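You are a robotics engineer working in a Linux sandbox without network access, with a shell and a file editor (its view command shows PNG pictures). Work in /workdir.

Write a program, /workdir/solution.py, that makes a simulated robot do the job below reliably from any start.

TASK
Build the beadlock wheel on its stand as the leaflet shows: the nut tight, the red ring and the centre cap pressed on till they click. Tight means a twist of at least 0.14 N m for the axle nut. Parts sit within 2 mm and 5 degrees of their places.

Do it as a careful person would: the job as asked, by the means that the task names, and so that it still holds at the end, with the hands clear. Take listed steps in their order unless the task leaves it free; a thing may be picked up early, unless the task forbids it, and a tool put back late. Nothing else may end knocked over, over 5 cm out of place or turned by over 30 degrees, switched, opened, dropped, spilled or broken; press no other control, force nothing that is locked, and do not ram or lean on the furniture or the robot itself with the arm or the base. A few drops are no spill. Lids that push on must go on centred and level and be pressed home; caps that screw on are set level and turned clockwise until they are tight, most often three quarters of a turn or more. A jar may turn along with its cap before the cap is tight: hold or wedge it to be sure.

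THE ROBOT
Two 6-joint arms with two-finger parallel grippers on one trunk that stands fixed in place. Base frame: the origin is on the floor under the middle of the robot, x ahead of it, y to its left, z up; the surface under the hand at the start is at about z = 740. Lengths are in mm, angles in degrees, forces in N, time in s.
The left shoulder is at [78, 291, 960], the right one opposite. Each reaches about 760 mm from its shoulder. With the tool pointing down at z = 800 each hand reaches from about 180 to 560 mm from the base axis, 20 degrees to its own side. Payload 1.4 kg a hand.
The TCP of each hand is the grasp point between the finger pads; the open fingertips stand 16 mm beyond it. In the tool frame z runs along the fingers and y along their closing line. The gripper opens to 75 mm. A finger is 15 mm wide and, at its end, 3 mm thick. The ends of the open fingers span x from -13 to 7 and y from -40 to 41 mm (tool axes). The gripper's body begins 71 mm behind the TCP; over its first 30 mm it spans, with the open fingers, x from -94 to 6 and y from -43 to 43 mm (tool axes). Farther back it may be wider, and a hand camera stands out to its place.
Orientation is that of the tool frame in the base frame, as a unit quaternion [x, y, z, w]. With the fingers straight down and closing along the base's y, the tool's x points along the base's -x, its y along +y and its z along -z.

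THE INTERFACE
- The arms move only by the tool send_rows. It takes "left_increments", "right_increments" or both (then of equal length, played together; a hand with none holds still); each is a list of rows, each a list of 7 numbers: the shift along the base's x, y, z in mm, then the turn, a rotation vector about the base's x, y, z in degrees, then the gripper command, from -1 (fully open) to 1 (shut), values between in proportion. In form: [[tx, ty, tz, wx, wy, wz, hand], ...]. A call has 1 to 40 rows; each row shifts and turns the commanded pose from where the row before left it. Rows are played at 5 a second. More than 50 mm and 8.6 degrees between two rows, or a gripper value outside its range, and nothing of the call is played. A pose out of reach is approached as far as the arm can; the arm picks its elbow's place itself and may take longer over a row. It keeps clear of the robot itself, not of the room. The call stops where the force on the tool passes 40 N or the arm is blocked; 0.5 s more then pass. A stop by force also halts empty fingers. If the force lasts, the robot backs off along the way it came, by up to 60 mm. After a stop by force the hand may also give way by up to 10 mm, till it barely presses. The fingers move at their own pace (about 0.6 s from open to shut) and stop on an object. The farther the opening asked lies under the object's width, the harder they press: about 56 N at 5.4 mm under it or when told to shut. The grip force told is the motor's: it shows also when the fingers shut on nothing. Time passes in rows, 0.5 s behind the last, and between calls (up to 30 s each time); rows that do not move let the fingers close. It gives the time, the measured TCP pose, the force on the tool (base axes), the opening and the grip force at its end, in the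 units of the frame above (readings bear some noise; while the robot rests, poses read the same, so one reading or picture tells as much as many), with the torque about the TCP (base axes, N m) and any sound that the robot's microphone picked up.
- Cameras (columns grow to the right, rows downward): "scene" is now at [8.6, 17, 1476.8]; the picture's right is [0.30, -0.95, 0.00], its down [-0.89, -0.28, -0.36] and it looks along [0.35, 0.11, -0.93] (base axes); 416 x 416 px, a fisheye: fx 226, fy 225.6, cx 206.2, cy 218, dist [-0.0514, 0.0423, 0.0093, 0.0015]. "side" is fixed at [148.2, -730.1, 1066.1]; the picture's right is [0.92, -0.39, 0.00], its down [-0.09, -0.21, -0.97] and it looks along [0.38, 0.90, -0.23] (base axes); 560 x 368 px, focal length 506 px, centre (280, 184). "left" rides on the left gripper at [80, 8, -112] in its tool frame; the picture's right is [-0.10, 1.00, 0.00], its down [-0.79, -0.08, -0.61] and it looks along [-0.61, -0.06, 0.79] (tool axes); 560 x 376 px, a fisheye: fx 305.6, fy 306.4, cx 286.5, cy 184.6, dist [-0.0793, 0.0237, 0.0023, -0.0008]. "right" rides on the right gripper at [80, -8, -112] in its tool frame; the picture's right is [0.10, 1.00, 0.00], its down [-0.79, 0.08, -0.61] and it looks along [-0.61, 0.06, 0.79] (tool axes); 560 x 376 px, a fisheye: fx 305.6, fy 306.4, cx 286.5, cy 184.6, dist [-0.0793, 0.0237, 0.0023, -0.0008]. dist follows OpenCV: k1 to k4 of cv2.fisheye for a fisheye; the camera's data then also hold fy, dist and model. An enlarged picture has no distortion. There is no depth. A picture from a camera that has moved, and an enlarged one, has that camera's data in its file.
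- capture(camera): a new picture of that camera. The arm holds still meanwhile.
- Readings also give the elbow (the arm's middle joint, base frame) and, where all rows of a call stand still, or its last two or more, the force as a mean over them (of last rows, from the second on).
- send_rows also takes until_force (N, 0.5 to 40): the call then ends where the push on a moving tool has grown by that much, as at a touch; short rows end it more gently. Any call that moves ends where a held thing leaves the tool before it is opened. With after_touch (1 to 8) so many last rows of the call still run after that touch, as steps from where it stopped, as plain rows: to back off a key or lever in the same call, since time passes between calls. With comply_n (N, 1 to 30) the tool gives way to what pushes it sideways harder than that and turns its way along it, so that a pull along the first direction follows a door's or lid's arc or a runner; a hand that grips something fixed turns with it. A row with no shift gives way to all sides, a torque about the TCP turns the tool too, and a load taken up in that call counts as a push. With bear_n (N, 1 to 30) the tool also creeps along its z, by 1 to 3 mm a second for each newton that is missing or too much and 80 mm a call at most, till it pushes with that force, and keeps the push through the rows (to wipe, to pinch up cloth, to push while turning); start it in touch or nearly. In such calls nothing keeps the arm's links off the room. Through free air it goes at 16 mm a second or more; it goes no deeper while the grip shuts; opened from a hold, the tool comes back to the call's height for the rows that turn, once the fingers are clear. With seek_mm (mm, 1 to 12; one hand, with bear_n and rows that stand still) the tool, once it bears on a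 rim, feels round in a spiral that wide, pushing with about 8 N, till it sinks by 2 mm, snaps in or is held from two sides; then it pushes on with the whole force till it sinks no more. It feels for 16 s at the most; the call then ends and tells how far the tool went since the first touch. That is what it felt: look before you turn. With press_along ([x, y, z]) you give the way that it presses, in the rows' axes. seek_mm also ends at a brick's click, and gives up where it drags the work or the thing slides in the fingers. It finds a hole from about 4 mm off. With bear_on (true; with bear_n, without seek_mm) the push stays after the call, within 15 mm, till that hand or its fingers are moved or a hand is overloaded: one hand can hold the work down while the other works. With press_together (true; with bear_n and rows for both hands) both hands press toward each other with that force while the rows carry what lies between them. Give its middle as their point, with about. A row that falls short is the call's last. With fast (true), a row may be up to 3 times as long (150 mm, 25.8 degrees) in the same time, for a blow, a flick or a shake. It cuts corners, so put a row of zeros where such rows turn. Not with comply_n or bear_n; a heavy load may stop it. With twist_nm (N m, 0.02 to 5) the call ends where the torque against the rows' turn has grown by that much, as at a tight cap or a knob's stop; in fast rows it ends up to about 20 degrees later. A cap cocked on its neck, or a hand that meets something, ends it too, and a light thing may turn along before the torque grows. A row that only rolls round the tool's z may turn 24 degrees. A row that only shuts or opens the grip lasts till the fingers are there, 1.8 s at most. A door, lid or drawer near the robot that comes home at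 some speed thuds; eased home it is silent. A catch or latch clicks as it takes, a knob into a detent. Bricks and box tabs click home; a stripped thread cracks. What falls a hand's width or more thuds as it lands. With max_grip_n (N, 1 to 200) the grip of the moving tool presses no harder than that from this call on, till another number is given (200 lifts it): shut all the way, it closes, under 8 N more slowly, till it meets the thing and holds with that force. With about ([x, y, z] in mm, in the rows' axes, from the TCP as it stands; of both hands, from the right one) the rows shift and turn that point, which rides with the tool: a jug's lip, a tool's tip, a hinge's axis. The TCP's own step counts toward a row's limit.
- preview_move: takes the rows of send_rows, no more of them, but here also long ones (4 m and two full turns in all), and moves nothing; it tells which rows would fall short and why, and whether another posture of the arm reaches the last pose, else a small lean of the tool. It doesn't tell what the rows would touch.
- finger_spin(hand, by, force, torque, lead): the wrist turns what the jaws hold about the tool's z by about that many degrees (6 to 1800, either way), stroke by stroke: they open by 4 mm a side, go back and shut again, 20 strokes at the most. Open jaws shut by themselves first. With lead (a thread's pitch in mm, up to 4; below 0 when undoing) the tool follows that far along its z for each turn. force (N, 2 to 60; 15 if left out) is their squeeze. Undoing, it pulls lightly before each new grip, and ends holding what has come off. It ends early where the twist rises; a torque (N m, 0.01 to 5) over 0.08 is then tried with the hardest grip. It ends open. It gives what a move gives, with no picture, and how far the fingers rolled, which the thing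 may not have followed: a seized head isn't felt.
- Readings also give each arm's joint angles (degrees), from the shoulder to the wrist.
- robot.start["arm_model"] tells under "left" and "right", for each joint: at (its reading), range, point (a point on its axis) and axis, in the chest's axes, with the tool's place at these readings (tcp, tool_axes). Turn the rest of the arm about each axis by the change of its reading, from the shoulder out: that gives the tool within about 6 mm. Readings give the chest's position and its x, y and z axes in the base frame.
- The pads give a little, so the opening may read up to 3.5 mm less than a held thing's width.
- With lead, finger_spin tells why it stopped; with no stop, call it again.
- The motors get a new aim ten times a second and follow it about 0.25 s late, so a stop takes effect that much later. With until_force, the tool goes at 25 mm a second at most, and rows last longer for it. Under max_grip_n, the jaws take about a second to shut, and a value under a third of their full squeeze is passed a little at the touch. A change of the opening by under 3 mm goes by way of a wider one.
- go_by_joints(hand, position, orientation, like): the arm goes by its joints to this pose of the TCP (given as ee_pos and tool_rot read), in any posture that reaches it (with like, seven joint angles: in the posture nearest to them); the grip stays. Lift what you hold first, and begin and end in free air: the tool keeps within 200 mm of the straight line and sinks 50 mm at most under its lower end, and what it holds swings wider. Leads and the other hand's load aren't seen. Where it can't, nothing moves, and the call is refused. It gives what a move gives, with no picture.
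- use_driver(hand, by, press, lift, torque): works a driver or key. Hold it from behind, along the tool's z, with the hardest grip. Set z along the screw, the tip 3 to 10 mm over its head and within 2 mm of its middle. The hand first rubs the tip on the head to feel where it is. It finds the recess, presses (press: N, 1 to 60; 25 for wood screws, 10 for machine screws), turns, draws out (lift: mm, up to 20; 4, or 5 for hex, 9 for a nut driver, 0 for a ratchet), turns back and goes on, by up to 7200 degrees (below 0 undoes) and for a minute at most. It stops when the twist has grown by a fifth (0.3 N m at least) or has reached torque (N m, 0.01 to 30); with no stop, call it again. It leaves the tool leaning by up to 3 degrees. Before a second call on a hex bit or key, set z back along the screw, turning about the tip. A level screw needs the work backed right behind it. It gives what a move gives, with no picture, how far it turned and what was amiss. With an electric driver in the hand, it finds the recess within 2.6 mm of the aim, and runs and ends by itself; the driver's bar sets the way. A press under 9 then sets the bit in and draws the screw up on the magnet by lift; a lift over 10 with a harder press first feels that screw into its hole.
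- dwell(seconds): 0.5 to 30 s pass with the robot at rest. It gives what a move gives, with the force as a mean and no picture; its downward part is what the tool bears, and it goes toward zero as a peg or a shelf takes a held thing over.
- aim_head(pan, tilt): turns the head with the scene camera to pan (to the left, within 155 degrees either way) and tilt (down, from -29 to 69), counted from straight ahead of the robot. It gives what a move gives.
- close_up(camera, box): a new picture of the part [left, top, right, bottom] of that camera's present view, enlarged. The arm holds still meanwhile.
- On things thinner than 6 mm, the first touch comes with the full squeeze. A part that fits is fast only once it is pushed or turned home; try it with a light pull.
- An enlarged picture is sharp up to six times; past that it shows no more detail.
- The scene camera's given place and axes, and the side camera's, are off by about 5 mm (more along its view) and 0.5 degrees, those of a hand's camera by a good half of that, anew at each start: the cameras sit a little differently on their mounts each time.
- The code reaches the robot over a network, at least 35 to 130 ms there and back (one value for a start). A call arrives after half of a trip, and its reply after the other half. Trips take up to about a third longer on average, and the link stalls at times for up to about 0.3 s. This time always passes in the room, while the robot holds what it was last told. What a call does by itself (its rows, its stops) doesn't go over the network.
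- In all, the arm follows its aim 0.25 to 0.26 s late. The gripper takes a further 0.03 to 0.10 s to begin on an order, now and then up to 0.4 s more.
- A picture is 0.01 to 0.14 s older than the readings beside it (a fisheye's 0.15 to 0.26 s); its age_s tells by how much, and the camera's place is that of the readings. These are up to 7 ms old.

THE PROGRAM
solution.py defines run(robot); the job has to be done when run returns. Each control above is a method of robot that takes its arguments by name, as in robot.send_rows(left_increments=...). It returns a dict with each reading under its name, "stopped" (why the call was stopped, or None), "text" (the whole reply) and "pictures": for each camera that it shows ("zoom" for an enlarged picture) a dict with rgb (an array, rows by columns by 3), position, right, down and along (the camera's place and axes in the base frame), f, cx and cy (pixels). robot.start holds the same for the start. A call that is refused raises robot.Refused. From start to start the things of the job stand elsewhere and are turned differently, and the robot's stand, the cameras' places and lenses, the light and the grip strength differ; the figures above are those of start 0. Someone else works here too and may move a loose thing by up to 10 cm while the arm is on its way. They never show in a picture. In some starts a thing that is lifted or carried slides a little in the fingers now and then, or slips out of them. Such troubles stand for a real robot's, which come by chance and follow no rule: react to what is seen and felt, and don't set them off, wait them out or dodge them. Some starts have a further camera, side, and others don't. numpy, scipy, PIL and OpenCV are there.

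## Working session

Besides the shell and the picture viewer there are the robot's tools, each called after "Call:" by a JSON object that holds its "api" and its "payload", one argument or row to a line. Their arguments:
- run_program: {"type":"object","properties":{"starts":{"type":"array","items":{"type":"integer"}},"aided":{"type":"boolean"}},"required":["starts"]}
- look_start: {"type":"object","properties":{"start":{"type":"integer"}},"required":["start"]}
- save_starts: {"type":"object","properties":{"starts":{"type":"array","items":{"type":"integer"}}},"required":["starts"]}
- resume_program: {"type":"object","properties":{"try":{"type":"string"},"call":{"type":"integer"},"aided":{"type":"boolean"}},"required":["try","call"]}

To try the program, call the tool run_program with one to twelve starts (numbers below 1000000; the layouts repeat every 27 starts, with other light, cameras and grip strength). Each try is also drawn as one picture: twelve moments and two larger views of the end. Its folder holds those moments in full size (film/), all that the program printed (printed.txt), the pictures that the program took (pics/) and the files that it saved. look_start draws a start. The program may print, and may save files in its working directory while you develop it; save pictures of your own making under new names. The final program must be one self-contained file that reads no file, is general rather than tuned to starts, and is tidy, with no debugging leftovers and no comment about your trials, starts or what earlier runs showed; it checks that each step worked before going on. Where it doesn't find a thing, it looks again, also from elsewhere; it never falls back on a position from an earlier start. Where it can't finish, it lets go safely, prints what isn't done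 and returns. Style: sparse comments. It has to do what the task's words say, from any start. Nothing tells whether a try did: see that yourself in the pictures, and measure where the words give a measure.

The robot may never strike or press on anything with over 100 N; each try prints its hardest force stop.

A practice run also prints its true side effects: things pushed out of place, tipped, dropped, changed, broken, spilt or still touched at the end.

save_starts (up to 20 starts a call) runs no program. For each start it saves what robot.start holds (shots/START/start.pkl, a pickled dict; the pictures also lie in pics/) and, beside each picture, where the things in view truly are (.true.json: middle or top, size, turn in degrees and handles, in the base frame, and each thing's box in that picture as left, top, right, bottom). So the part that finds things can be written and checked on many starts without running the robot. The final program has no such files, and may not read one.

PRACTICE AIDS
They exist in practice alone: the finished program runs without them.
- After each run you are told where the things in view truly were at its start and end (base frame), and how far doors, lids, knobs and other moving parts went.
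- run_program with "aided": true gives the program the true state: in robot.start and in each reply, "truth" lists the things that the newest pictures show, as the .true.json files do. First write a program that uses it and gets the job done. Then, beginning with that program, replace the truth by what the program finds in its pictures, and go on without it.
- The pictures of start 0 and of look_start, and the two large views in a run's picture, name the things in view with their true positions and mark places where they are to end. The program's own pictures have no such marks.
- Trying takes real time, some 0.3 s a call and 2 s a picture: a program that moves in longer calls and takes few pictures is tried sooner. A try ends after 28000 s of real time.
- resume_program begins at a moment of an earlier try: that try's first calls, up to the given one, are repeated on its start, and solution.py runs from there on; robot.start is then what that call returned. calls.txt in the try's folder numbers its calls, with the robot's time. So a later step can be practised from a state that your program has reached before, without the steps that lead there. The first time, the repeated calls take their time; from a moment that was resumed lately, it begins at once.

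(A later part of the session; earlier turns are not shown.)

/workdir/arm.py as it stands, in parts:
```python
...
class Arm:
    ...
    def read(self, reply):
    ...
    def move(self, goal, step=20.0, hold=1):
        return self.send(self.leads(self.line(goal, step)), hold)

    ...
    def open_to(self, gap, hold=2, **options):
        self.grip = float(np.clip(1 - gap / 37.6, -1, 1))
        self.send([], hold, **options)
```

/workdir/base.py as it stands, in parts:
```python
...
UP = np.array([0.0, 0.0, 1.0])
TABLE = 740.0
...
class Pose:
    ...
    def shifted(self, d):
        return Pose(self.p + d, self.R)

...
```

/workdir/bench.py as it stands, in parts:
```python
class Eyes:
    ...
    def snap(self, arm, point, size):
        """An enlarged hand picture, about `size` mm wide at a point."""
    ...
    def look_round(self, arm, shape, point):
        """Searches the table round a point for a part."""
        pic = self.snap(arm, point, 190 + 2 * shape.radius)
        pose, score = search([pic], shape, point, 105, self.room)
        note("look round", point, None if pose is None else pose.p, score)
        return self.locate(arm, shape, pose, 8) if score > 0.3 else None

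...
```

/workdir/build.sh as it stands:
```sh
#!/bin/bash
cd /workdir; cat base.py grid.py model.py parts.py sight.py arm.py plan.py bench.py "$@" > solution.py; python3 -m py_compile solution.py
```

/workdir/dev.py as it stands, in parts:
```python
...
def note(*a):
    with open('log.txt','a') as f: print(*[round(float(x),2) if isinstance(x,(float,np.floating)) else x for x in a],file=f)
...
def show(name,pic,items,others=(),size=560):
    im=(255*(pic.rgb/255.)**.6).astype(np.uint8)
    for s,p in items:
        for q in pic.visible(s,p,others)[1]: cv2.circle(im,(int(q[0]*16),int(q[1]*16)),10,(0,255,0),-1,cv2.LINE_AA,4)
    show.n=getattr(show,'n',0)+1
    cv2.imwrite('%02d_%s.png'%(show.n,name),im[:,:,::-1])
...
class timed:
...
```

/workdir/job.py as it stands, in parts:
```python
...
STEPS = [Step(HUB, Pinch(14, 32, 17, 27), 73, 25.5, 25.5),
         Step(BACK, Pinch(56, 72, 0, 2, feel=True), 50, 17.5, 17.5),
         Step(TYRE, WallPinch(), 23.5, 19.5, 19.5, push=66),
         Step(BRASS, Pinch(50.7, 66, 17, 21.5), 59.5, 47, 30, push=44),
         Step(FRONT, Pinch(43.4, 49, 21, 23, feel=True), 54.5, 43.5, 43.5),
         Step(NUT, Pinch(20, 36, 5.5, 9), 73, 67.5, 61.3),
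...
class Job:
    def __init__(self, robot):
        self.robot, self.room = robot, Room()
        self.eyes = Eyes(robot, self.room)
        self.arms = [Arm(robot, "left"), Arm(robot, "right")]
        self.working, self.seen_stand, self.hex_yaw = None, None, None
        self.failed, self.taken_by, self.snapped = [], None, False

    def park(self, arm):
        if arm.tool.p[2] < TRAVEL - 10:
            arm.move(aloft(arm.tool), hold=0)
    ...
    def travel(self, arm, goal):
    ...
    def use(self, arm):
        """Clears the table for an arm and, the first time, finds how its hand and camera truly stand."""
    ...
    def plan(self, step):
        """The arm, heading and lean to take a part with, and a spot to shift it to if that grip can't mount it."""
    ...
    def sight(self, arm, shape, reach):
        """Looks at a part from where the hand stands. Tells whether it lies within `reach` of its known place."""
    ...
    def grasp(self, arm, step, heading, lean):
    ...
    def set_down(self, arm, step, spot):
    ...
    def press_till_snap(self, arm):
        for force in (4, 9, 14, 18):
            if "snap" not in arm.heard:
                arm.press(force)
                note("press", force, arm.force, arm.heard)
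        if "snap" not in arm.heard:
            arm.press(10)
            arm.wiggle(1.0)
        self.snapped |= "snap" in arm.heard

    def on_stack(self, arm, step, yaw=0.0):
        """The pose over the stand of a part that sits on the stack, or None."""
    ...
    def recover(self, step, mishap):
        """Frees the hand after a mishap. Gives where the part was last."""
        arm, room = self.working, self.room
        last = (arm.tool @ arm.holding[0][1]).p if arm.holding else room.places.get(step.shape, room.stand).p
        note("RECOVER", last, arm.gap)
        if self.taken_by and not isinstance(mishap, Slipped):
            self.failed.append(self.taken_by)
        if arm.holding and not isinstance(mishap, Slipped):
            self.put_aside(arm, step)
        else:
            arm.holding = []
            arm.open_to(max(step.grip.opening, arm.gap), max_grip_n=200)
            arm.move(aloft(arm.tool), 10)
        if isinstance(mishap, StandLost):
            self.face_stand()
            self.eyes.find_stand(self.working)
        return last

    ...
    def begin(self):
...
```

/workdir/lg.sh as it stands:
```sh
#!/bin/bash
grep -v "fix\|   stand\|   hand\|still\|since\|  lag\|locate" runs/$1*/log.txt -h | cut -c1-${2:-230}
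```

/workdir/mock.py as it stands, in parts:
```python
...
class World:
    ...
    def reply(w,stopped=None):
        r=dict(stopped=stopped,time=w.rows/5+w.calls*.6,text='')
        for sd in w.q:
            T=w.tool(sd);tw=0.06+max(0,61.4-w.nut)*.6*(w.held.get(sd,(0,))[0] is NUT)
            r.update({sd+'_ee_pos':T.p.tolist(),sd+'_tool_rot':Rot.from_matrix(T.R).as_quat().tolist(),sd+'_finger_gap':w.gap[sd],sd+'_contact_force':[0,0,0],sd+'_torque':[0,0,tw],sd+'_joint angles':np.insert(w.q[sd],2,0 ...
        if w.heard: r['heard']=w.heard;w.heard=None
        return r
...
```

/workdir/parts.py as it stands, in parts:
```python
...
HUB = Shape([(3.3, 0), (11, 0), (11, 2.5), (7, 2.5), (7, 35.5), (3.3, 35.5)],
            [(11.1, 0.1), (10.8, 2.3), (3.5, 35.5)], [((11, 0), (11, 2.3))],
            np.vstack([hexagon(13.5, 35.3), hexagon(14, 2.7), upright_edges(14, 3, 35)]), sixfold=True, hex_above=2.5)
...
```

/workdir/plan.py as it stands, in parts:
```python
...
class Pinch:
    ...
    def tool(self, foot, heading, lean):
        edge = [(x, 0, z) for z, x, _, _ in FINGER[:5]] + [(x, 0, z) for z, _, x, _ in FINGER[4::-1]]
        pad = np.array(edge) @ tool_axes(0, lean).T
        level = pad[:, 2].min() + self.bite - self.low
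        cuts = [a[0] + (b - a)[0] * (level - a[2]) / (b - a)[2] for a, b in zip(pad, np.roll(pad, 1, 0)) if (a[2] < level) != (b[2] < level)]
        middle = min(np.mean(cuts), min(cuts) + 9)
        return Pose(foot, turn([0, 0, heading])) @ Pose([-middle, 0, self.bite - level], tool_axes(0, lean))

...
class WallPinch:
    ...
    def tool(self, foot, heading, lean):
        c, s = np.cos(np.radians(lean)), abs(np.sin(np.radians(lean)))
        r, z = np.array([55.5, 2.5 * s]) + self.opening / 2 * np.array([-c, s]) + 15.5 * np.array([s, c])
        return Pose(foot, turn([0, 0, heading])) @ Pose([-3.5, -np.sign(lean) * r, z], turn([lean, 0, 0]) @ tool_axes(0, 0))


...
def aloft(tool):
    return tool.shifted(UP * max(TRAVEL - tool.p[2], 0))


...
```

```bash
cd /workdir; python3 - <<'E'
s=open('job.py').read()
s=s.replace('''        if self.taken_by and not isinstance(mishap, Slipped):
''','''        self.snapped |= "snap" in arm.heard
        if self.taken_by and not isinstance(mishap, Slipped):
''')
s=s.replace('''        self.failed, self.taken_by, self.snapped = [], None, False
        last,''','''        self.failed, self.taken_by, self.snapped = [], None, False
        for arm in self.arms:
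            arm.heard = ""
        last,''')
open('job.py','w').write(s)
E
grep -h -B3 -A3 "Slipped" runs/0*/log.txt | grep "Slipped\|RECOVER\|look round\|STOPPED" | cut -c1-150; grep -l Slipped runs/*/log.txt; grep -l "left the tool" runs/*/*.txt
cat > e16.py <<'E'

def run(robot):
    job = Job(timed(robot)); job.begin(); step=STEPS[0]; room=job.room
    for i in range(14):
        try:
            shape,grip=step.shape,step.grip
            arm,heading,lean,spot=job.plan(step)
            job.use(arm); arm.open_to(grip.opening,0)
            goal=grip.tool(room.places[shape].p,heading,lean)
            job.travel(arm,goal.shifted(UP*45))
            if i==0: job.sight(arm,shape,20); continue
            home=room.places[shape]
            if not job.grasp(arm,step,heading,lean): continue
            note("LIFT",i,arm.reply['time'],lean)
            arm.move(aloft(arm.tool),hold=0)
            arm.move(arm.tool.shifted(np.array([-40,0,0])),hold=0)
            arm.move(arm.tool.shifted(np.array([40,0,0])),hold=0)
            job.set_down(arm,step,home.p)
        except Trouble as t:
            note("MISHAP",repr(t),arm.reply['time'])
            last=job.recover(step,t)
            pic=job.eyes.snap(arm,last*[1,1,0]+UP*TABLE,200); show("after",pic,[])
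            pose=job.eyes.look_round(arm,HUB,last*[1,1,0]+UP*TABLE)
            if pose is None:
                note("LOST"); return
            room.places[HUB]=pose
E
./build.sh dev.py job.py e16.py
```

```text
STOPPED stopped in row 5 (left hand): the held thing left the tool; the commanded pose is now the measured one
MISHAP Slipped('a part slipped out of the left hand')
RECOVER [413.06  57.97 780.96] 0.1
look round [413.06  57.97 740.  ] [418.72  64.42 740.  ] 0.74
MISHAP Slipped('a part slipped out of the left hand')
RECOVER [424.83 -57.94 781.65] 0.2
look round [424.83 -57.94 740.  ] [425.53 -58.78 740.  ] 0.63
runs/032_start32/log.txt
runs/016_start2/log.txt
runs/027_start1/log.txt
runs/028_start1/log.txt
runs/032_start32/log.txt
```

```bash
cd /workdir; for r in 016_start2 027_start1 028_start1; do echo == $r; grep -B6 -A2 "left the tool" runs/$r/log.txt | cut -c1-170; done
```

```text
== 016_start2
gap 41.0 [-0.48  0.09  0.04  0.32 -0.36 -0.1 ] [ 0.6 -0.5 -0.3]
   hand [-1.05  0.31  0.08  0.56 -0.37  0.2 ] 0.9 [-1.96 -0.22  1.22  0.66 -3.45 -3.31] 0.92
held [-1.05  0.31  0.08  0.56 -0.37  0.2 ] 41.0
   fix [ 0.09  0.69 -0.46  0.25 -0.    0.13] 3 [0.17 0.17 0.2 ]
   hand [ 0.21 -0.22 -0.08  0.16  0.01  0.  ] 0.94 [-0.61 -0.85  1.18  0.12 -0.22  0.25] 0.99
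   stand [-4.3  -0.49 -0.18  0.01 -0.01 -0.01] 0.52 True
STOPPED stopped in row 8 (left hand): the held thing left the tool; the commanded pose is now the measured one
   fix [-0.1  -0.83 -0.   -0.09 -0.04 -0.04] 2 [0.17 0.16 0.2 ]
   hand [-0.04 -0.24 -0.1   0.27  0.16 -0.07] 0.1 [ 1.58 11.89  2.34 -5.26  2.04 -1.58] 0.23
== 027_start1
   locate [ 301.22 -133.98  740.  ] 153.99 0.66 True
above [-0.89  0.12 -0.71 -0.25  0.5   0.06]
down [ 0.    0.79  0.11  0.25 -0.16  0.03] [-0.3 -0.4  3.8]
gap 42.5 43.4 [-0.51  0.85 -0.3   0.1  -0.09  0.09] [-0.6 -0.1  1. ]
   fix [-0.29  0.02 -0.33 -0.08  0.08  0.09] 2 [0.19 0.17 0.18]
   grip [-0.17 -0.42  0.    0.07 -0.1  -0.2 ] 0.69
STOPPED stopped in row 5 (right hand): the held thing left the tool; the commanded pose is now the measured one
== 028_start1
down [-0.3   0.5   0.45  0.07 -0.01  0.15] [0.9 0.7 2. ]
gap 50.2 50.7 [-0.32  0.89  0.47  0.04 -0.02  0.12] [ 0.8 -1.4  0.4]
   fix [-0.85 -0.25 -0.24 -0.06  0.06  0.01] 2 [0.18 0.13 0.15]
   grip [ 0.56  0.18  0.01  0.15  0.11 -0.02] 0.73
   hand [ 0.03  0.18 -0.23  0.09 -0.04 -0.08] 0.76 [ 0.05  0.17 -0.26  0.04 -0.04 -0.18] 0.77
      since grip [-0.18 -0.05  0.11  0.07 -0.1   0.02]
STOPPED stopped in row 5 (right hand): the held thing left the tool; the commanded pose is now the measured one
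```

Call:
{"api": "run_program", "payload": {
  "starts": [32]
}}

```text
start 32: the program ran to its end; ended at 481 s after 325 calls; force stops 0; side effects: none; picture: runs/033_start32/film.png
truly, at the start (base frame, mm): hexagon hub middle [503.0, 232.0, 758.0], turned -3.0 degrees; back rim half middle [594.0, 261.0, 748.0], turned 93.0 degrees; brass weight ring middle [417.0, 64.0, 753.0], turned 85.0 degrees; crawler tyre middle [683.0, 131.0, 762.0], turned -61.0 degrees; front rim half middle [500.0, -88.0, 753.0], turned -143.0 degrees; axle nut middle [426.0, -51.0, 748.0], turned -120.0 degrees; beadlock ring middle [338.0, -73.0, 743.0], turned 176.0 degrees; centre cap middle [663.0, -3.0, 745.0], turned -168.0 degrees; printed bumper middle [272.0, -180.0, 749.0], turned -51.0 degrees; brown mailer left inner wall middle [179.0, -248.0, 741.0], turned to -0.0 degrees (shut 90.0, open 0.0); brown mailer left wall top middle [157.0, -270.0, 741.0], turned to -0.0 degrees (shut 90.0, open 0.0); wheel stand middle [552.0, 35.0, 776.0], turned -135.0 degrees; brown mailer left outer wall middle [134.0, -293.0, 741.0], turned to -0.0 degrees (shut 90.0, open 0.0); brown mailer left back ear middle [183.0, -356.0, 741.0], turned to 0.0 degrees (shut 90.0, open 0.0); brown mailer left lid wing middle [233.0, -420.0, 741.0], turned to 0.0 degrees (shut 90.0, open 0.0); wheel leaflet middle [699.0, -232.0, 873.0], turned -123.0 degrees
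truly, at the end (base frame, mm): hexagon hub middle [568.0, 212.0, 758.0], turned -11.0 degrees; back rim half middle [594.0, 261.0, 748.0], turned 93.0 degrees; brass weight ring middle [417.0, 64.0, 753.0], turned 85.0 degrees; crawler tyre middle [683.0, 131.0, 762.0], turned -61.0 degrees; front rim half middle [500.0, -88.0, 753.0], turned -143.0 degrees; axle nut middle [426.0, -51.0, 748.0], turned -120.0 degrees; beadlock ring middle [338.0, -73.0, 743.0], turned 176.0 degrees; centre cap middle [663.0, -3.0, 745.0], turned -168.0 degrees; wheel stand middle [552.0, 35.0, 776.0], turned -135.0 degrees; brown mailer left back ear middle [183.0, -356.0, 741.0], turned to 0.0 degrees (shut 90.0, open 0.0); brown mailer left lid wing middle [233.0, -420.0, 741.0], turned to 0.0 degrees (shut 90.0, open 0.0); brown mailer left wall top middle [157.0, -270.0, 741.0], turned to -0.0 degrees (shut 90.0, open 0.0); brown mailer left outer wall middle [134.0, -293.0, 741.0], turned to -0.0 degrees (shut 90.0, open 0.0); brown mailer left inner wall middle [179.0, -248.0, 741.0], turned to -0.0 degrees (shut 90.0, open 0.0); brown mailer back wall middle [108.0, -433.0, 741.0], turned to -0.0 degrees (shut 90.0, open 0.0); printed bumper middle [272.0, -180.0, 749.0], turned -51.0 degrees
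truly, parts that move: brown mailer left inner wall turns from 90 (shut) to 0 (open) degrees: -0 at the start, -0 to -0 on the way, -0 at the end; brown mailer left wall top turns from 90 (shut) to 0 (open) degrees: -0 at the start, -0 to -0 on the way, -0 at the end; brown mailer left outer wall turns from 90 (shut) to 0 (open) degrees: -0 at the start, -0 to -0 on the way, -0 at the end; brown mailer left back ear turns from 90 (shut) to 0 (open) degrees: 0 at the start, 0 to 0 on the way, 0 at the end; brown mailer left lid wing turns from 90 (shut) to 0 (open) degrees: 0 at the start, 0 to 0 on the way, 0 at the end; brown mailer back wall turns from 90 (shut) to 0 (open) degrees: -0 at the start, -0 to -0 on the way, -0 at the end; brown mailer lid turns from 90 (shut) to 0 (open) degrees: -0 at the start, -0 to -0 on the way, -0 at the end; door lever turns from 0 (shut) to 40 (open) degrees: -0 at the start, -0 to -0 on the way, -0 at the end
```

```bash
cd /workdir; ./lg.sh 033_start32 170 | grep -v "rehearse\|above\|   grip\|down\|^gap\|^plan" | tail -n +10; grep -A4 "left the tool" runs/028_start1/log.txt | cut -c1-200; grep -B12 "left the tool" runs/016_start2/log.txt | cut -c1-200; ls runs/033_start32 | grep after
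```

```text
fingers [-1.95  0.67  0.64] 0.94
anchor [-1.08 -7.05  0.42  0.18  2.39  0.67] [ 0.72 -7.21  0.  ] -44.35 0.6
fingers [ 0.56 -0.22 -0.77] 0.94
anchor [-2.39 -5.66  1.84 -2.99  2.23 -3.25] [0.05 0.49 0.  ] -44.39 0.56
look round [496.47 225.96 740.  ] [573.39 196.23 740.  ] 0.39
LIFT 1 76.5 30
LIFT 2 109.3 30
LIFT 3 140.3 30
LIFT 4 172.2 30
LIFT 5 203.5 30
LIFT 6 235.4 30
LIFT 7 267.4 30
LIFT 8 299.5 30
LIFT 9 331.5 30
LIFT 10 362.8 30
LIFT 11 399.1 30
LIFT 12 431.2 30
LIFT 13 463.2 30
STOPPED stopped in row 5 (right hand): the held thing left the tool; the commanded pose is now the measured one
   locate [470.14 311.05 740.  ] -101.0 0.66 True
above [ 0.89  0.94  2.37  0.14 -0.16  0.07]
   fix [ 0.53  0.66  0.49 -0.02  0.08  0.13] 2 [0.25 0.36 0.28]
   locate [470.73 311.39 740.  ] -101.0 0.68 True
above [-0.74  0.26 -0.54  0.18 -0.65 -0.01]
down [ 1.24  0.42  1.22  0.22 -0.8  -0.08] [-1.   0.7  2.4]
gap 41.0 [-0.48  0.09  0.04  0.32 -0.36 -0.1 ] [ 0.6 -0.5 -0.3]
   hand [-1.05  0.31  0.08  0.56 -0.37  0.2 ] 0.9 [-1.96 -0.22  1.22  0.66 -3.45 -3.31] 0.92
held [-1.05  0.31  0.08  0.56 -0.37  0.2 ] 41.0
   fix [ 0.09  0.69 -0.46  0.25 -0.    0.13] 3 [0.17 0.17 0.2 ]
   hand [ 0.21 -0.22 -0.08  0.16  0.01  0.  ] 0.94 [-0.61 -0.85  1.18  0.12 -0.22  0.25] 0.99
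   stand [-4.3  -0.49 -0.18  0.01 -0.01 -0.01] 0.52 True
STOPPED stopped in row 8 (left hand): the held thing left the tool; the commanded pose is now the measured one
```

```bash
cd /workdir; ./build.sh dev.py job.py
```

```text
(no output)
```

Call:
{"api": "run_program", "payload": {
  "starts": [44,35,47]
}}

```text
start 44: the program ran to its end; ended at 728 s after 443 calls; force stops 0; side effects: none; picture: runs/034_start44/film.png
truly, at the start (base frame, mm): hexagon hub middle [478.0, 648.0, 758.0], turned 65.0 degrees; back rim half middle [206.0, 579.0, 748.0], turned -2.0 degrees; brass weight ring middle [212.0, 435.0, 753.0], turned -135.0 degrees; crawler tyre middle [404.0, 555.0, 762.0], turned -100.0 degrees; front rim half middle [397.0, 280.0, 753.0], turned 40.0 degrees; axle nut middle [250.0, 279.0, 748.0], turned -142.0 degrees; beadlock ring middle [303.0, 153.0, 743.0], turned 15.0 degrees; centre cap middle [282.0, 225.0, 745.0], turned 132.0 degrees; printed bumper middle [320.0, 65.0, 749.0], turned -6.0 degrees; brown mailer left inner wall middle [302.0, -49.0, 741.0], turned to -0.0 degrees (shut 90.0, open 0.0); brown mailer left wall top middle [302.0, -80.0, 741.0], turned to -0.0 degrees (shut 90.0, open 0.0); brown mailer left outer wall middle [302.0, -113.0, 741.0], turned to -0.0 degrees (shut 90.0, open 0.0); brown mailer left front ear middle [223.0, -123.0, 741.0], turned to -0.0 degrees (shut 90.0, open 0.0); wheel stand middle [365.0, 415.0, 776.0], turned -90.0 degrees; brown mailer left back ear middle [381.0, -123.0, 741.0], turned to 0.0 degrees (shut 90.0, open 0.0); brown mailer left lid wing middle [462.0, -132.0, 741.0], turned to 0.0 degrees (shut 90.0, open 0.0)
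truly, at the end (base frame, mm): hexagon hub middle [365.0, 415.0, 784.0], turned -160.0 degrees; back rim half middle [365.0, 415.0, 765.0], turned 76.0 degrees; brass weight ring middle [365.0, 415.0, 782.0], turned 20.0 degrees; crawler tyre middle [365.0, 415.0, 781.0], turned -15.0 degrees; front rim half middle [366.0, 415.0, 796.0], turned -161.0 degrees; axle nut middle [365.0, 415.0, 810.0], turned -114.0 degrees; beadlock ring middle [366.0, 415.0, 808.0], turned 65.0 degrees; centre cap middle [365.0, 415.0, 819.0], turned -160.0 degrees; brown mailer right front ear middle [223.0, -337.0, 741.0], turned to -0.0 degrees (shut 90.0, open 0.0); brown mailer right outer wall middle [302.0, -348.0, 741.0], turned to -0.0 degrees (shut 90.0, open 0.0); brown mailer right wall top middle [302.0, -380.0, 741.0], turned to -0.0 degrees (shut 90.0, open 0.0); brown mailer front wall middle [222.0, -230.0, 741.0], turned to 0.0 degrees (shut 90.0, open 0.0); brown mailer right inner wall middle [302.0, -411.0, 741.0], turned to -0.0 degrees (shut 90.0, open 0.0); brown mailer middle [302.0, -230.0, 741.0], turned -90.0 degrees; brown mailer right back ear middle [381.0, -338.0, 741.0], turned to 0.0 degrees (shut 90.0, open 0.0); wheel stand middle [365.0, 415.0, 776.0], turned -90.0 degrees
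truly, parts that move: brown mailer left inner wall turns from 90 (shut) to 0 (open) degrees: -0 at the start, -0 to -0 on the way, -0 at the end; brown mailer left wall top turns from 90 (shut) to 0 (open) degrees: -0 at the start, -0 to -0 on the way, -0 at the end; brown mailer left outer wall turns from 90 (shut) to 0 (open) degrees: -0 at the start, -0 to -0 on the way, -0 at the end; brown mailer left front ear turns from 90 (shut) to 0 (open) degrees: -0 at the start, -0 to -0 on the way, -0 at the end; brown mailer left back ear turns from 90 (shut) to 0 (open) degrees: 0 at the start, 0 to 0 on the way, 0 at the end; brown mailer left lid wing turns from 90 (shut) to 0 (open) degrees: 0 at the start, 0 to 0 on the way, 0 at the end; brown mailer right front ear turns from 90 (shut) to 0 (open) degrees: -0 at the start, -0 to -0 on the way, -0 at the end; brown mailer right outer wall turns from 90 (shut) to 0 (open) degrees: -0 at the start, -0 to -0 on the way, -0 at the end
The wheel is built.

start 35: the program ran to its end; ended at 1109 s after 666 calls; force stops 0; side effects: none; picture: runs/034_start35/film.png
truly, at the start (base frame, mm): hexagon hub middle [314.0, -200.0, 758.0], turned 93.0 degrees; back rim half middle [566.0, 71.0, 748.0], turned 0.0 degrees; brass weight ring middle [431.0, -27.0, 753.0], turned 107.0 degrees; crawler tyre middle [717.0, -43.0, 762.0], turned -49.0 degrees; front rim half middle [450.0, -158.0, 753.0], turned 134.0 degrees; axle nut middle [677.0, -154.0, 748.0], turned 44.0 degrees; beadlock ring middle [460.0, -293.0, 743.0], turned 138.0 degrees; centre cap middle [340.0, -150.0, 745.0], turned 173.0 degrees; printed bumper middle [272.0, -322.0, 749.0], turned -51.0 degrees; brown mailer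 left inner wall middle [179.0, -389.0, 741.0], turned to -0.0 degrees (shut 90.0, open 0.0); brown mailer left wall top middle [157.0, -412.0, 741.0], turned to -0.0 degrees (shut 90.0, open 0.0); brown mailer left outer wall middle [134.0, -435.0, 741.0], turned to -0.0 degrees (shut 90.0, open 0.0); brown mailer left back ear middle [183.0, -498.0, 741.0], turned to 0.0 degrees (shut 90.0, open 0.0); brown mailer left lid wing middle [233.0, -561.0, 741.0], turned to 0.0 degrees (shut 90.0, open 0.0); wheel stand middle [552.0, -106.0, 776.0], turned -135.0 degrees; brown mailer middle [51.0, -518.0, 741.0], turned -135.0 degrees
truly, at the end (base frame, mm): hexagon hub middle [551.0, -106.0, 784.0], turned 133.0 degrees; back rim half middle [551.0, -106.0, 765.0], turned 69.0 degrees; brass weight ring middle [551.0, -106.0, 782.0], turned -161.0 degrees; crawler tyre middle [551.0, -106.0, 781.0], turned 92.0 degrees; front rim half middle [551.0, -106.0, 796.0], turned -107.0 degrees; axle nut middle [552.0, -106.0, 810.0], turned -90.0 degrees; beadlock ring middle [551.0, -106.0, 808.0], turned 159.0 degrees; centre cap middle [552.0, -106.0, 819.0], turned 121.0 degrees; printed bumper middle [272.0, -322.0, 749.0], turned -51.0 degrees; brown mailer left inner wall middle [179.0, -389.0, 741.0], turned to -0.0 degrees (shut 90.0, open 0.0); brown mailer left wall top middle [157.0, -412.0, 741.0], turned to -0.0 degrees (shut 90.0, open 0.0); brown mailer left outer wall middle [134.0, -435.0, 741.0], turned to -0.0 degrees (shut 90.0, open 0.0); brown mailer left back ear middle [183.0, -498.0, 741.0], turned to 0.0 degrees (shut 90.0, open 0.0); brown mailer left lid wing middle [233.0, -561.0, 741.0], turned to 0.0 degrees (shut 90.0, open 0.0); door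 middle [404.0, 617.0, 999.0], turned to 0.0 degrees (shut 0.0, open 100.0); brown mailer middle [51.0, -518.0, 741.0], turned -135.0 degrees
truly, parts that move: brown mailer left inner wall turns from 90 (shut) to 0 (open) degrees: -0 at the start, -0 to -0 on the way, -0 at the end; brown mailer left wall top turns from 90 (shut) to 0 (open) degrees: -0 at the start, -0 to -0 on the way, -0 at the end; brown mailer left outer wall turns from 90 (shut) to 0 (open) degrees: -0 at the start, -0 to -0 on the way, -0 at the end; brown mailer left back ear turns from 90 (shut) to 0 (open) degrees: 0 at the start, 0 to 0 on the way, 0 at the end; brown mailer left lid wing turns from 90 (shut) to 0 (open) degrees: 0 at the start, 0 to 0 on the way, 0 at the end; door turns from 0 (shut) to 100 (open) degrees: 0 at the start, 0 to 0 on the way, 0 at the end; door lever turns from 0 (shut) to 40 (open) degrees: -0 at the start, -0 to -0 on the way, -0 at the end
The wheel is built.

start 47: the program ran to its end; ended at 776 s after 446 calls; force stops 0; side effects: none; picture: runs/034_start47/film.png
truly, at the start (base frame, mm): hexagon hub middle [413.0, 204.0, 758.0], turned 123.0 degrees; back rim half middle [431.0, 107.0, 748.0], turned 143.0 degrees; brass weight ring middle [340.0, 82.0, 753.0], turned 19.0 degrees; crawler tyre middle [536.0, 37.0, 762.0], turned -147.0 degrees; front rim half middle [348.0, -174.0, 753.0], turned -11.0 degrees; axle nut middle [444.0, -143.0, 748.0], turned 143.0 degrees; beadlock ring middle [261.0, -96.0, 743.0], turned -74.0 degrees; centre cap middle [195.0, 2.0, 745.0], turned -28.0 degrees; wheel stand middle [410.0, -35.0, 776.0], turned -135.0 degrees; printed bumper middle [131.0, -251.0, 749.0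], turned -51.0 degrees; wheel leaflet middle [575.0, -237.0, 873.0], turned -145.0 degrees; door lever middle [467.0, 483.0, 1021.0], turned to -0.0 degrees (shut 0.0, open 40.0)
truly, at the end (base frame, mm): hexagon hub middle [410.0, -35.0, 784.0], turned 10.0 degrees; back rim half middle [410.0, -35.0, 765.0], turned 66.0 degrees; brass weight ring middle [410.0, -35.0, 782.0], turned -62.0 degrees; crawler tyre middle [410.0, -35.0, 781.0], turned 122.0 degrees; front rim half middle [410.0, -35.0, 796.0], turned -51.0 degrees; axle nut middle [410.0, -35.0, 810.0], turned 43.0 degrees; beadlock ring middle [410.0, -35.0, 808.0], turned -112.0 degrees; centre cap middle [410.0, -35.0, 819.0], turned 33.0 degrees; printed bumper middle [131.0, -251.0, 749.0], turned -51.0 degrees; door lever middle [467.0, 483.0, 1021.0], turned to -0.0 degrees (shut 0.0, open 40.0); brown mailer left lid wing middle [92.0, -490.0, 741.0], turned to 0.0 degrees (shut 90.0, open 0.0); door middle [263.0, 687.0, 999.0], turned to 0.0 degrees (shut 0.0, open 100.0); brown mailer lid middle [22.0, -560.0, 741.0], turned to -0.0 degrees (shut 90.0, open 0.0); brown mailer back wall middle [-33.0, -504.0, 741.0], turned to -0.0 degrees (shut 90.0, open 0.0); brown mailer tuck flap middle [75.0, -613.0, 741.0], turned to -0.0 degrees (shut 90.0, open 0.0); brown mailer middle [-91.0, -447.0, 741.0], turned -135.0 degrees
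truly, parts that move: door lever turns from 0 (shut) to 40 (open) degrees: -0 at the start, -0 to -0 on the way, -0 at the end; door turns from 0 (shut) to 100 (open) degrees: 0 at the start, 0 to 0 on the way, 0 at the end; brown mailer lid turns from 90 (shut) to 0 (open) degrees: -0 at the start, -0 to -0 on the way, -0 at the end; brown mailer back wall turns from 90 (shut) to 0 (open) degrees: -0 at the start, -0 to -0 on the way, -0 at the end; brown mailer tuck flap turns from 90 (shut) to 0 (open) degrees: -0 at the start, -0 to -0 on the way, -0 at the end; brown mailer left lid wing turns from 90 (shut) to 0 (open) degrees: 0 at the start, 0 to 0 on the way, 0 at the end
The wheel is built.
```

```bash
cd /workdir; for s in 44 35; do echo "#### $s"; ./lg.sh 034_start$s 150 | grep -v "rehearse\|above\|   grip\|^stroke\|^twist\|on stack\|^ \[\|^    \[\|lowered\|^placed" ; done
```

```text
#### 44
survey 0.25 [372.5  414.88 740.  ] 0.22 0.55
fingers [ 0.11 -2.08 -3.25] 0.91
anchor [-6.49 -6.11  0.85 -2.86  0.52  0.99] [-14.44  -4.63   0.  ] 0.34 0.51
fingers [-0.66  1.85 -2.33] 0.88
anchor [-0.1   4.76 -3.28 -5.29  2.31 -1.42] [-20.09  21.09   0.  ] 0.14 0.57
look round [372.49 416.04 740.  ] [375.67 512.41 740.  ] 0.08
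look round [332.5  414.72 740.  ] None 0.0
look round [462.5  415.23 740.  ] [550.46 456.74 740.  ] 0.04
look round [331.99 544.72 740.  ] [383.89 561.03 740.  ] 0.2
look round [333.01 284.72 740.  ] None 0.0
look round [463.01 285.23 740.  ] [558.95 246.84 740.  ] 0.36
look round [461.99 545.23 740.  ] [410.29 555.31 740.  ] 0.67
===== hub 0.0 ('sim 55 real 99 cpu 27', {'send_rows': (12, 23), 'aim_head': (1, 1), 'capture': (1, 1), 'close_up': (25, 40)})
plan 10.75 left [54.61 30.  ]
look round [536.61 628.83 740.  ] [483.73 648.37 740.  ] 0.49
plan 9.09 left [65.73 30.  ]
plan 9.03 left [65.65 30.  ]
down [-0.85 -1.61 -2.   -0.09  0.15 -0.84] [0.1 0.2 1.6]
gap 13.1 14 [-1.16 -1.41 -3.1  -0.13  0.18 -0.81] [-1.8 -1.9  0.6]
WEAK FIX 0.84
 try [-0.82  0.02 66.52] 0.49 [1.  1.  1.4] 
pressed [ 0.11  1.01 26.16] 1.09 [ 0.4 -0.8  7.5]
===== back rim half 0.0 ('sim 122 real 214 cpu 52', {'send_rows': (37, 66), 'aim_head': (1, 1), 'capture': (1, 1), 'close_up': (49, 87)})
plan 4.95 left [61.17  0.  ]
plan 4.92 left [61.42  0.  ]
down [ 1.37  0.03 -0.6   0.07 -0.39 -0.25] [-0.1  0.5  6.2]
gap 54.8 56 [ 1.87 -0.37 -1.28  0.04 -0.35 -0.29] [0.2 0.7 0.2]
 try [ 0.5  -0.38 45.54] 0.13 [0.6 0.6 0.8] 
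 deeper [ 0.94 -0.28 39.11] 0.04 [-0.1  0.3  1.1] 
pressed [ 1.18 -0.03 16.62] 0.53 [-1.1  0.3  7.2]
===== tyre 0.0 ('sim 187 real 310 cpu 72', {'send_rows': (60, 112), 'aim_head': (1, 1), 'capture': (1, 1), 'close_up': (66, 116)})
plan 3.8 left [ 66.1 -45. ]
plan 3.8 left [ 66.18 -45.  ]
down [ 1.04  0.62 -0.11  0.37 -0.11 -0.15] [-2.  -0.1  5.6]
gap 41.9 43 [ 0.84  0.23 -1.34  0.34 -0.07 -0.22] [-0.7  0.2 -0.3]
 try [-2.44  0.06 19.49] 0.72 [-0.6 -0.6  1.2] 
pressed [-0.75 -0.82 18.4 ] 0.67 [-0.7 -0.5  5.7]
===== brass ring 0.0 ('sim 246 real 395 cpu 89', {'send_rows': (83, 150), 'aim_head': (1, 1), 'capture': (1, 1), 'close_up': (83, 147)})
plan 13.42 left [-20.09   0.  ]
plan 13.0 left [-19.88   0.  ]
down [ 1.16  1.33  0.28  0.18 -0.17  0.05] [0.5 0.3 1.1]
gap 50.3 50.7 [ 0.89  0.56  0.17  0.12 -0.02 -0.03] [ 1.2 -0.1  1.4]
 try [-0.38 -1.55 54.85] 0.56 [0.1 1.3 1.2] 
 deeper [ 0.3  -1.25 48.29] 0.53 [-0.4  0.3  0.6] 
hub [ 0.1  -0.04 26.99] 82.41 0.59
===== front rim half 0.0 ('sim 296 real 473 cpu 104', {'send_rows': (104, 187), 'aim_head': (1, 1), 'capture': (1, 1), 'close_up': (97, 172)})
plan 2.12 left [-18.21   0.  ]
plan 2.12 left [-18.3   0. ]
down [ 0.78  0.2  -0.31 -0.15 -0.2  -0.25] [ 2.1 -0.5  4.9]
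gap 42.4 43.4 [ 0.87 -0.49 -1.17 -0.33 -0.25 -0.2 ] [-1.5  1.6 -0.1]
 try [-0.13 -0.79 49.75] 0.33 [-0.1  0.4  2.1] 
 deeper [ 0.14 -0.43 43.76] 0.61 [-2.4 -0.4  2.5] 
pressed [ 0.55 -0.29 43.66] 0.42 [-2.7 -0.6  7. ]
===== nut 0.0 ('sim 352 real 573 cpu 126', {'send_rows': (126, 238), 'aim_head': (1, 1), 'capture': (1, 1), 'close_up': (112, 200)})
plan 8.63 left [-66.23   0.  ]
plan 8.91 left [-66.4   0. ]
down [ 0.62  0.05  0.51  0.13 -0.01 -0.14] [0.1 0.1 1.7]
gap 18.5 20 [ 0.29  0.07  0.28  0.18  0.08 -0.17] [0.5 0.6 0.4]
 try [ 0.54 -0.11 66.85] 0.51 [-0.3  0.8  3.1] 
sweep left 10 200.0
  nut [-0.03  0.09 64.22] 0.49
  nut [-0.2  -0.07 61.29] 0.46
===== red ring 0.0 ('sim 605 real 1137 cpu 160', {'send_rows': (228, 718), 'aim_head': (1, 1), 'capture': (1, 1), 'close_up': (134, 248)})
plan 2.56 left [-30.23   0.  ]
plan 2.58 left [-30.47   0.  ]
down [ 1.23 -0.51 -0.34 -0.13 -0.24 -0.22] [ 0.8 -1.7  5.7]
gap 56.9 58 [ 1.31 -0.74 -0.89 -0.19 -0.3  -0.23] [-1.8  1.   0.1]
 try [ 1.02  0.07 64.91] 0.92 [1.5 1.3 4. ] 
HEARD snap
press 4 [0.3 0.6 5.6] snap
===== cap 0.0 ('sim 657 real 1275 cpu 175', {'send_rows': (249, 801), 'aim_head': (1, 1), 'capture': (1, 1), 'close_up': (148, 288)})
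plan 4.51 left [-47.97   0.  ]
plan 4.56 left [-48.08   0.  ]
down [-0.24  0.13 -0.07 -0.11 -0.19  0.11] [0.  0.  1.8]
gap 17.8 19 [-0.5   0.14 -0.38 -0.04 -0.14  0.14] [ 0.4  0.4 -0.2]
 try [-0.24 -0.61 73.81] 0.2 [1.3 0.5 3.8] 
press 4 [ 0.6 -0.3  6.6] 
press 9 [-1.8 -0.8 10.5] 
press 14 [-1.2  0.5 16.3] 
HEARD snap
press 18 [-0.3  1.7 19.2] snap
===== ('sim 728 real 1449 cpu 196', {'send_rows': (277, 914), 'aim_head': (1, 1), 'capture': (1, 1), 'close_up': (164, 330)})
#### 35
survey -45.0 [ 555.22 -103.01  740.  ] -44.87 0.61
fingers [ 0.54 -2.07 -2.14] 0.87
anchor [-6.3   5.57  0.52 -1.64  2.16  0.08] [-13.53   7.2   -0.  ] -45.26 0.48
fingers [1.16 0.49 4.65] 0.92
anchor [ 2.4   2.51 -0.68  1.49 -0.45  0.2 ] [ 0.48 -0.84  0.  ] -44.77 0.65
look round [ 555.7  -103.85  740.  ] [ 646.49 -144.78  740.  ] 0.06
look round [526.87 -74.79 740.  ] [433.53 -23.58 740.  ] 0.66
===== hub 0.0 ('sim 43 real 78 cpu 23', {'send_rows': (8, 20), 'aim_head': (1, 1), 'capture': (1, 1), 'close_up': (18, 26)})
plan 9.24 right [90.45 20.  ]
plan 8.5 right [92.71 20.  ]
down [ 0.67  0.59  0.83  0.09 -0.21 -0.09] [-0.2 -0.9  2.1]
gap 13.3 14 [ 0.46  0.73  0.33  0.04 -0.16 -0.11] [1.7 0.6 0.3]
 try [-0.08  0.3  71.07] 0.43 [1.2 0.1 1.9] 
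 deeper [ 0.35  1.15 64.45] 0.41 [-2.  -0.6  1.5] 
pressed [ 0.16  1.65 25.13] 0.13 [-4.4 -1.4  6. ]
===== back rim half 0.0 ('sim 107 real 171 cpu 38', {'send_rows': (30, 68), 'aim_head': (1, 1), 'capture': (1, 1), 'close_up': (33, 56)})
plan inf None [None None]
relay 6.96 left [np.float64(-23.828802124864506), 30] [501.82  55.97 740.  ]
plan inf None [None None]
relay 6.89 left [np.float64(-23.96102686125015), 30] [501.82  55.97 740.  ]
down [-0.    0.08 -1.07 -0.11 -0.11  0.04] [0.2 0.  6.6]
gap 54.4 56 [-0.57  0.11 -2.57 -0.07  0.03  0.02] [-2.1 -0.2 -0.1]
plan 10.45 right [38.72 30.  ]
plan 9.77 right [38.82 30.  ]
down [ 1.19  1.46  0.19  0.1  -0.01 -0.17] [-1.1 -1.8  4.9]
gap 54.4 56 [-0.76  1.11 -2.81 -0.13  0.24 -0.1 ] [-2.9 -1.8 -0.7]
 try [-0.04  0.12 43.46] 0.17 [ 0.4 -1.   1.2] 
pressed [-0.16  0.25 17.05] 0.31 [-1.  -1.3  7. ]
===== tyre 0.0 ('sim 225 real 320 cpu 74', {'send_rows': (71, 142), 'aim_head': (1, 1), 'capture': (1, 1), 'close_up': (55, 95)})
plan 8.95 right [ 96.6 -45. ]
plan 9.02 right [-53.5  45. ]
down [-1.3   0.38  0.56 -0.09  0.35  0.06] [-8.1 -2.1  4.8]
gap 41.6 43 [-1.82  0.71 -1.05 -0.13  0.44 -0.01] [ 1.8 -0.2  0.1]
 try [-0.43 -0.14 21.73] 0.58 [-0.3 -0.6  1.7] 
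pressed [-0.85 -0.6  19.76] 0.44 [0.9 0.1 6.1]
===== brass ring 0.0 ('sim 297 real 414 cpu 90', {'send_rows': (96, 189), 'aim_head': (1, 1), 'capture': (1, 1), 'close_up': (72, 125)})
plan 4.28 right [36.48 20.  ]
plan 4.24 right [36.32 20.  ]
down [-0.45 -2.11 -1.74 -0.43 -0.21 -0.05] [1.2 0.1 2.4]
gap 50.4 50.7 [-1.05 -1.58 -2.58 -0.36 -0.06 -0.07] [-2.1 -1.6 -0.1]
 try [-0.83 -0.78 54.79] 0.06 [ 1.   0.1 -0.2] 
 deeper [-0.63 -0.11 47.19] 0.15 [-7.6 -2.9 -1.8] 
hub [-0.39 -0.49 26.26] -40.16 0.65
===== front rim half 0.0 ('sim 356 real 504 cpu 110', {'send_rows': (119, 229), 'aim_head': (1, 1), 'capture': (1, 1), 'close_up': (89, 155)})
plan 4.8 right [20.28 20.  ]
plan 4.73 right [20.2 20. ]
down [ 0.63 -0.16 -0.25  0.13 -0.1  -0.01] [-0.2 -1.1  4.7]
gap 42.5 43.4 [-0.13  0.02 -1.54  0.02  0.01 -0.04] [-3.2 -0.8 -0.2]
 try [-0.19 -0.46 48.93] 0.27 [0.8 0.3 1.1] 
 deeper [ 0.03  0.19 43.74] 0.18 [-7.2 -3.3 -1.1] 
pressed [ 0.26  0.17 43.48] 0.34 [-1.7 -0.1  6.6]
===== nut 0.0 ('sim 415 real 603 cpu 131', {'send_rows': (141, 277), 'aim_head': (1, 1), 'capture': (1, 1), 'close_up': (105, 184)})
plan inf None [None None]
relay 14.67 right [np.float64(38.55111998880744), 45] [ 467.03 -191.6   740.  ]
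plan inf None [None None]
relay 14.69 right [np.float64(38.5651912733144), 45] [ 467.03 -191.6   740.  ]
down [-1.73  0.33 -2.14  0.26  0.42  0.47] [ 0.4 -0.5  2.2]
gap 18.6 20 [-1.9   0.58 -3.71  0.18  0.51  0.46] [ 2.7 -0.8  0.7]
plan 4.55 right [14.82 20.  ]
plan 4.54 right [14.99 20.  ]
down [ 0.93  0.11  1.57 -0.   -0.04 -0.  ] [ 0.8 -0.1  1. ]
gap 18.4 20 [ 0.65  0.4   1.   -0.1   0.01 -0.04] [ 0.8  0.  -0.6]
 try [-0.6  -0.8  67.95] 0.69 [-0.2  0.5  2.8] 
sweep right 20 120.0
STOPPED right hand out of reach, approached as far as the arm can
STOPPED right hand out of reach, approached as far as the arm can
STOPPED right hand out of reach, approached as far as the arm can
STOPPED right hand out of reach, approached as far as the arm can
  nut [ 0.34  0.52 65.48] 0.45
STOPPED right hand out of reach, approached as far as the arm can
STOPPED right hand out of reach, approached as far as the arm can
STOPPED right hand out of reach, approached as far as the arm can
STOPPED right hand out of reach, approached as far as the arm can
  nut [-0.09  0.07 64.13] 0.43
STOPPED right hand out of reach, approached as far as the arm can
STOPPED right hand out of reach, approached as far as the arm can
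STOPPED right hand out of reach, approached as far as the arm can
  nut [-0.12  0.31 62.61] 0.44
STOPPED right hand out of reach, approached as far as the arm can
STOPPED right hand out of reach, approached as far as the arm can
STOPPED right hand out of reach, approached as far as the arm can
  nut [-0.06  0.18 62.29] 0.4
STOPPED right hand out of reach, approached as far as the arm can
  nut [-0.39 -0.11 62.14] 0.4
===== red ring 0.0 ('sim 796 real 1543 cpu 184', {'send_rows': (298, 1048), 'aim_head': (1, 1), 'capture': (1, 1), 'close_up': (146, 282), 'go_by_join
plan 4.8 right [ 1.22 20.  ]
plan 4.81 right [ 1.33 20.  ]
down [ 1.05  0.49 -0.12  0.03 -0.15  0.18] [-0.7 -1.4  4.8]
gap 56.8 58 [ 0.58  0.34 -1.15 -0.09 -0.05  0.17] [ 0.  -0.3  1.6]
HEARD snap
===== cap 0.0 ('sim 843 real 1670 cpu 196', {'send_rows': (318, 1123), 'aim_head': (1, 1), 'capture': (1, 1), 'close_up': (160, 322), 'go_by_joints': 
plan 6.83 right [28.38 20.  ]
plan 6.75 right [28.32 20.  ]
down [ 0.17  0.27  0.04  0.15 -0.09  0.07] [ 0.5 -0.5  2.7]
gap 17.6 19 [-0.48  0.86 -0.76  0.09 -0.03  0.14] [-0.5 -0.6  0.3]
MISHAP Trouble("a pose is out of the right arm's reach")
RECOVER [ 554.69 -100.45  830.95] 17.6
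plan 5.05 right [66.5 20. ]
plan 5.05 right [66.5 20. ]
down [-0.91  0.83 -0.27  0.22  0.12  0.11] [ 0.2 -0.4  1.6]
gap 17.6 19 [-1.52  1.37 -1.04  0.23  0.16  0.13] [ 0.1 -1.3  0.5]
MISHAP Trouble("a pose is out of the right arm's reach")
RECOVER [556.13 -98.5  831.99] 17.6
plan 5.24 right [-8.53 20.  ]
plan 5.24 right [-8.22 20.  ]
down [-0.46 -0.76 -0.57 -0.04  0.03 -0.04] [-0.6 -0.3  2.2]
gap 17.5 19 [-0.85 -0.73 -1.24 -0.1   0.09 -0.01] [-0.2  0.3 -0.3]
MISHAP Trouble("a pose is out of the right arm's reach")
RECOVER [ 556.45 -103.02  821.31] 17.5
plan 5.48 right [96.51 20.  ]
plan 5.5 right [96.54 20.  ]
down [-0.82  0.78  0.23  0.01 -0.07  0.03] [0.5 0.2 0.6]
gap 17.6 19 [-0.87  0.66 -0.59 -0.05 -0.05  0.15] [0.7 0.7 1.1]
MISHAP Trouble("a pose is out of the right arm's reach")
RECOVER [ 558.07 -101.95  823.55] 17.6
plan 5.94 right [36.58 30.  ]
plan 5.95 right [36.66 30.  ]
down [-0.27  0.43  1.42  0.13 -0.33  0.06] [0.2 0.2 2.8]
gap 17.7 19 [-0.55  0.35  0.79  0.14 -0.26 -0.  ] [ 0.6  0.4 -0.7]
 try [ 0.14  1.04 73.44] 5.19 [1.9 0.5 5.5] 
press 4 [-0.6 -1.   7.5] 
HEARD snap
press 9 [-1.6 -0.4 12.8] snap
===== ('sim 1109 real 2082 cpu 251', {'send_rows': (434, 1374), 'aim_head': (1, 1), 'capture': (1, 1), 'close_up': (215, 429), 'go_by_joints': (15, 17
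```

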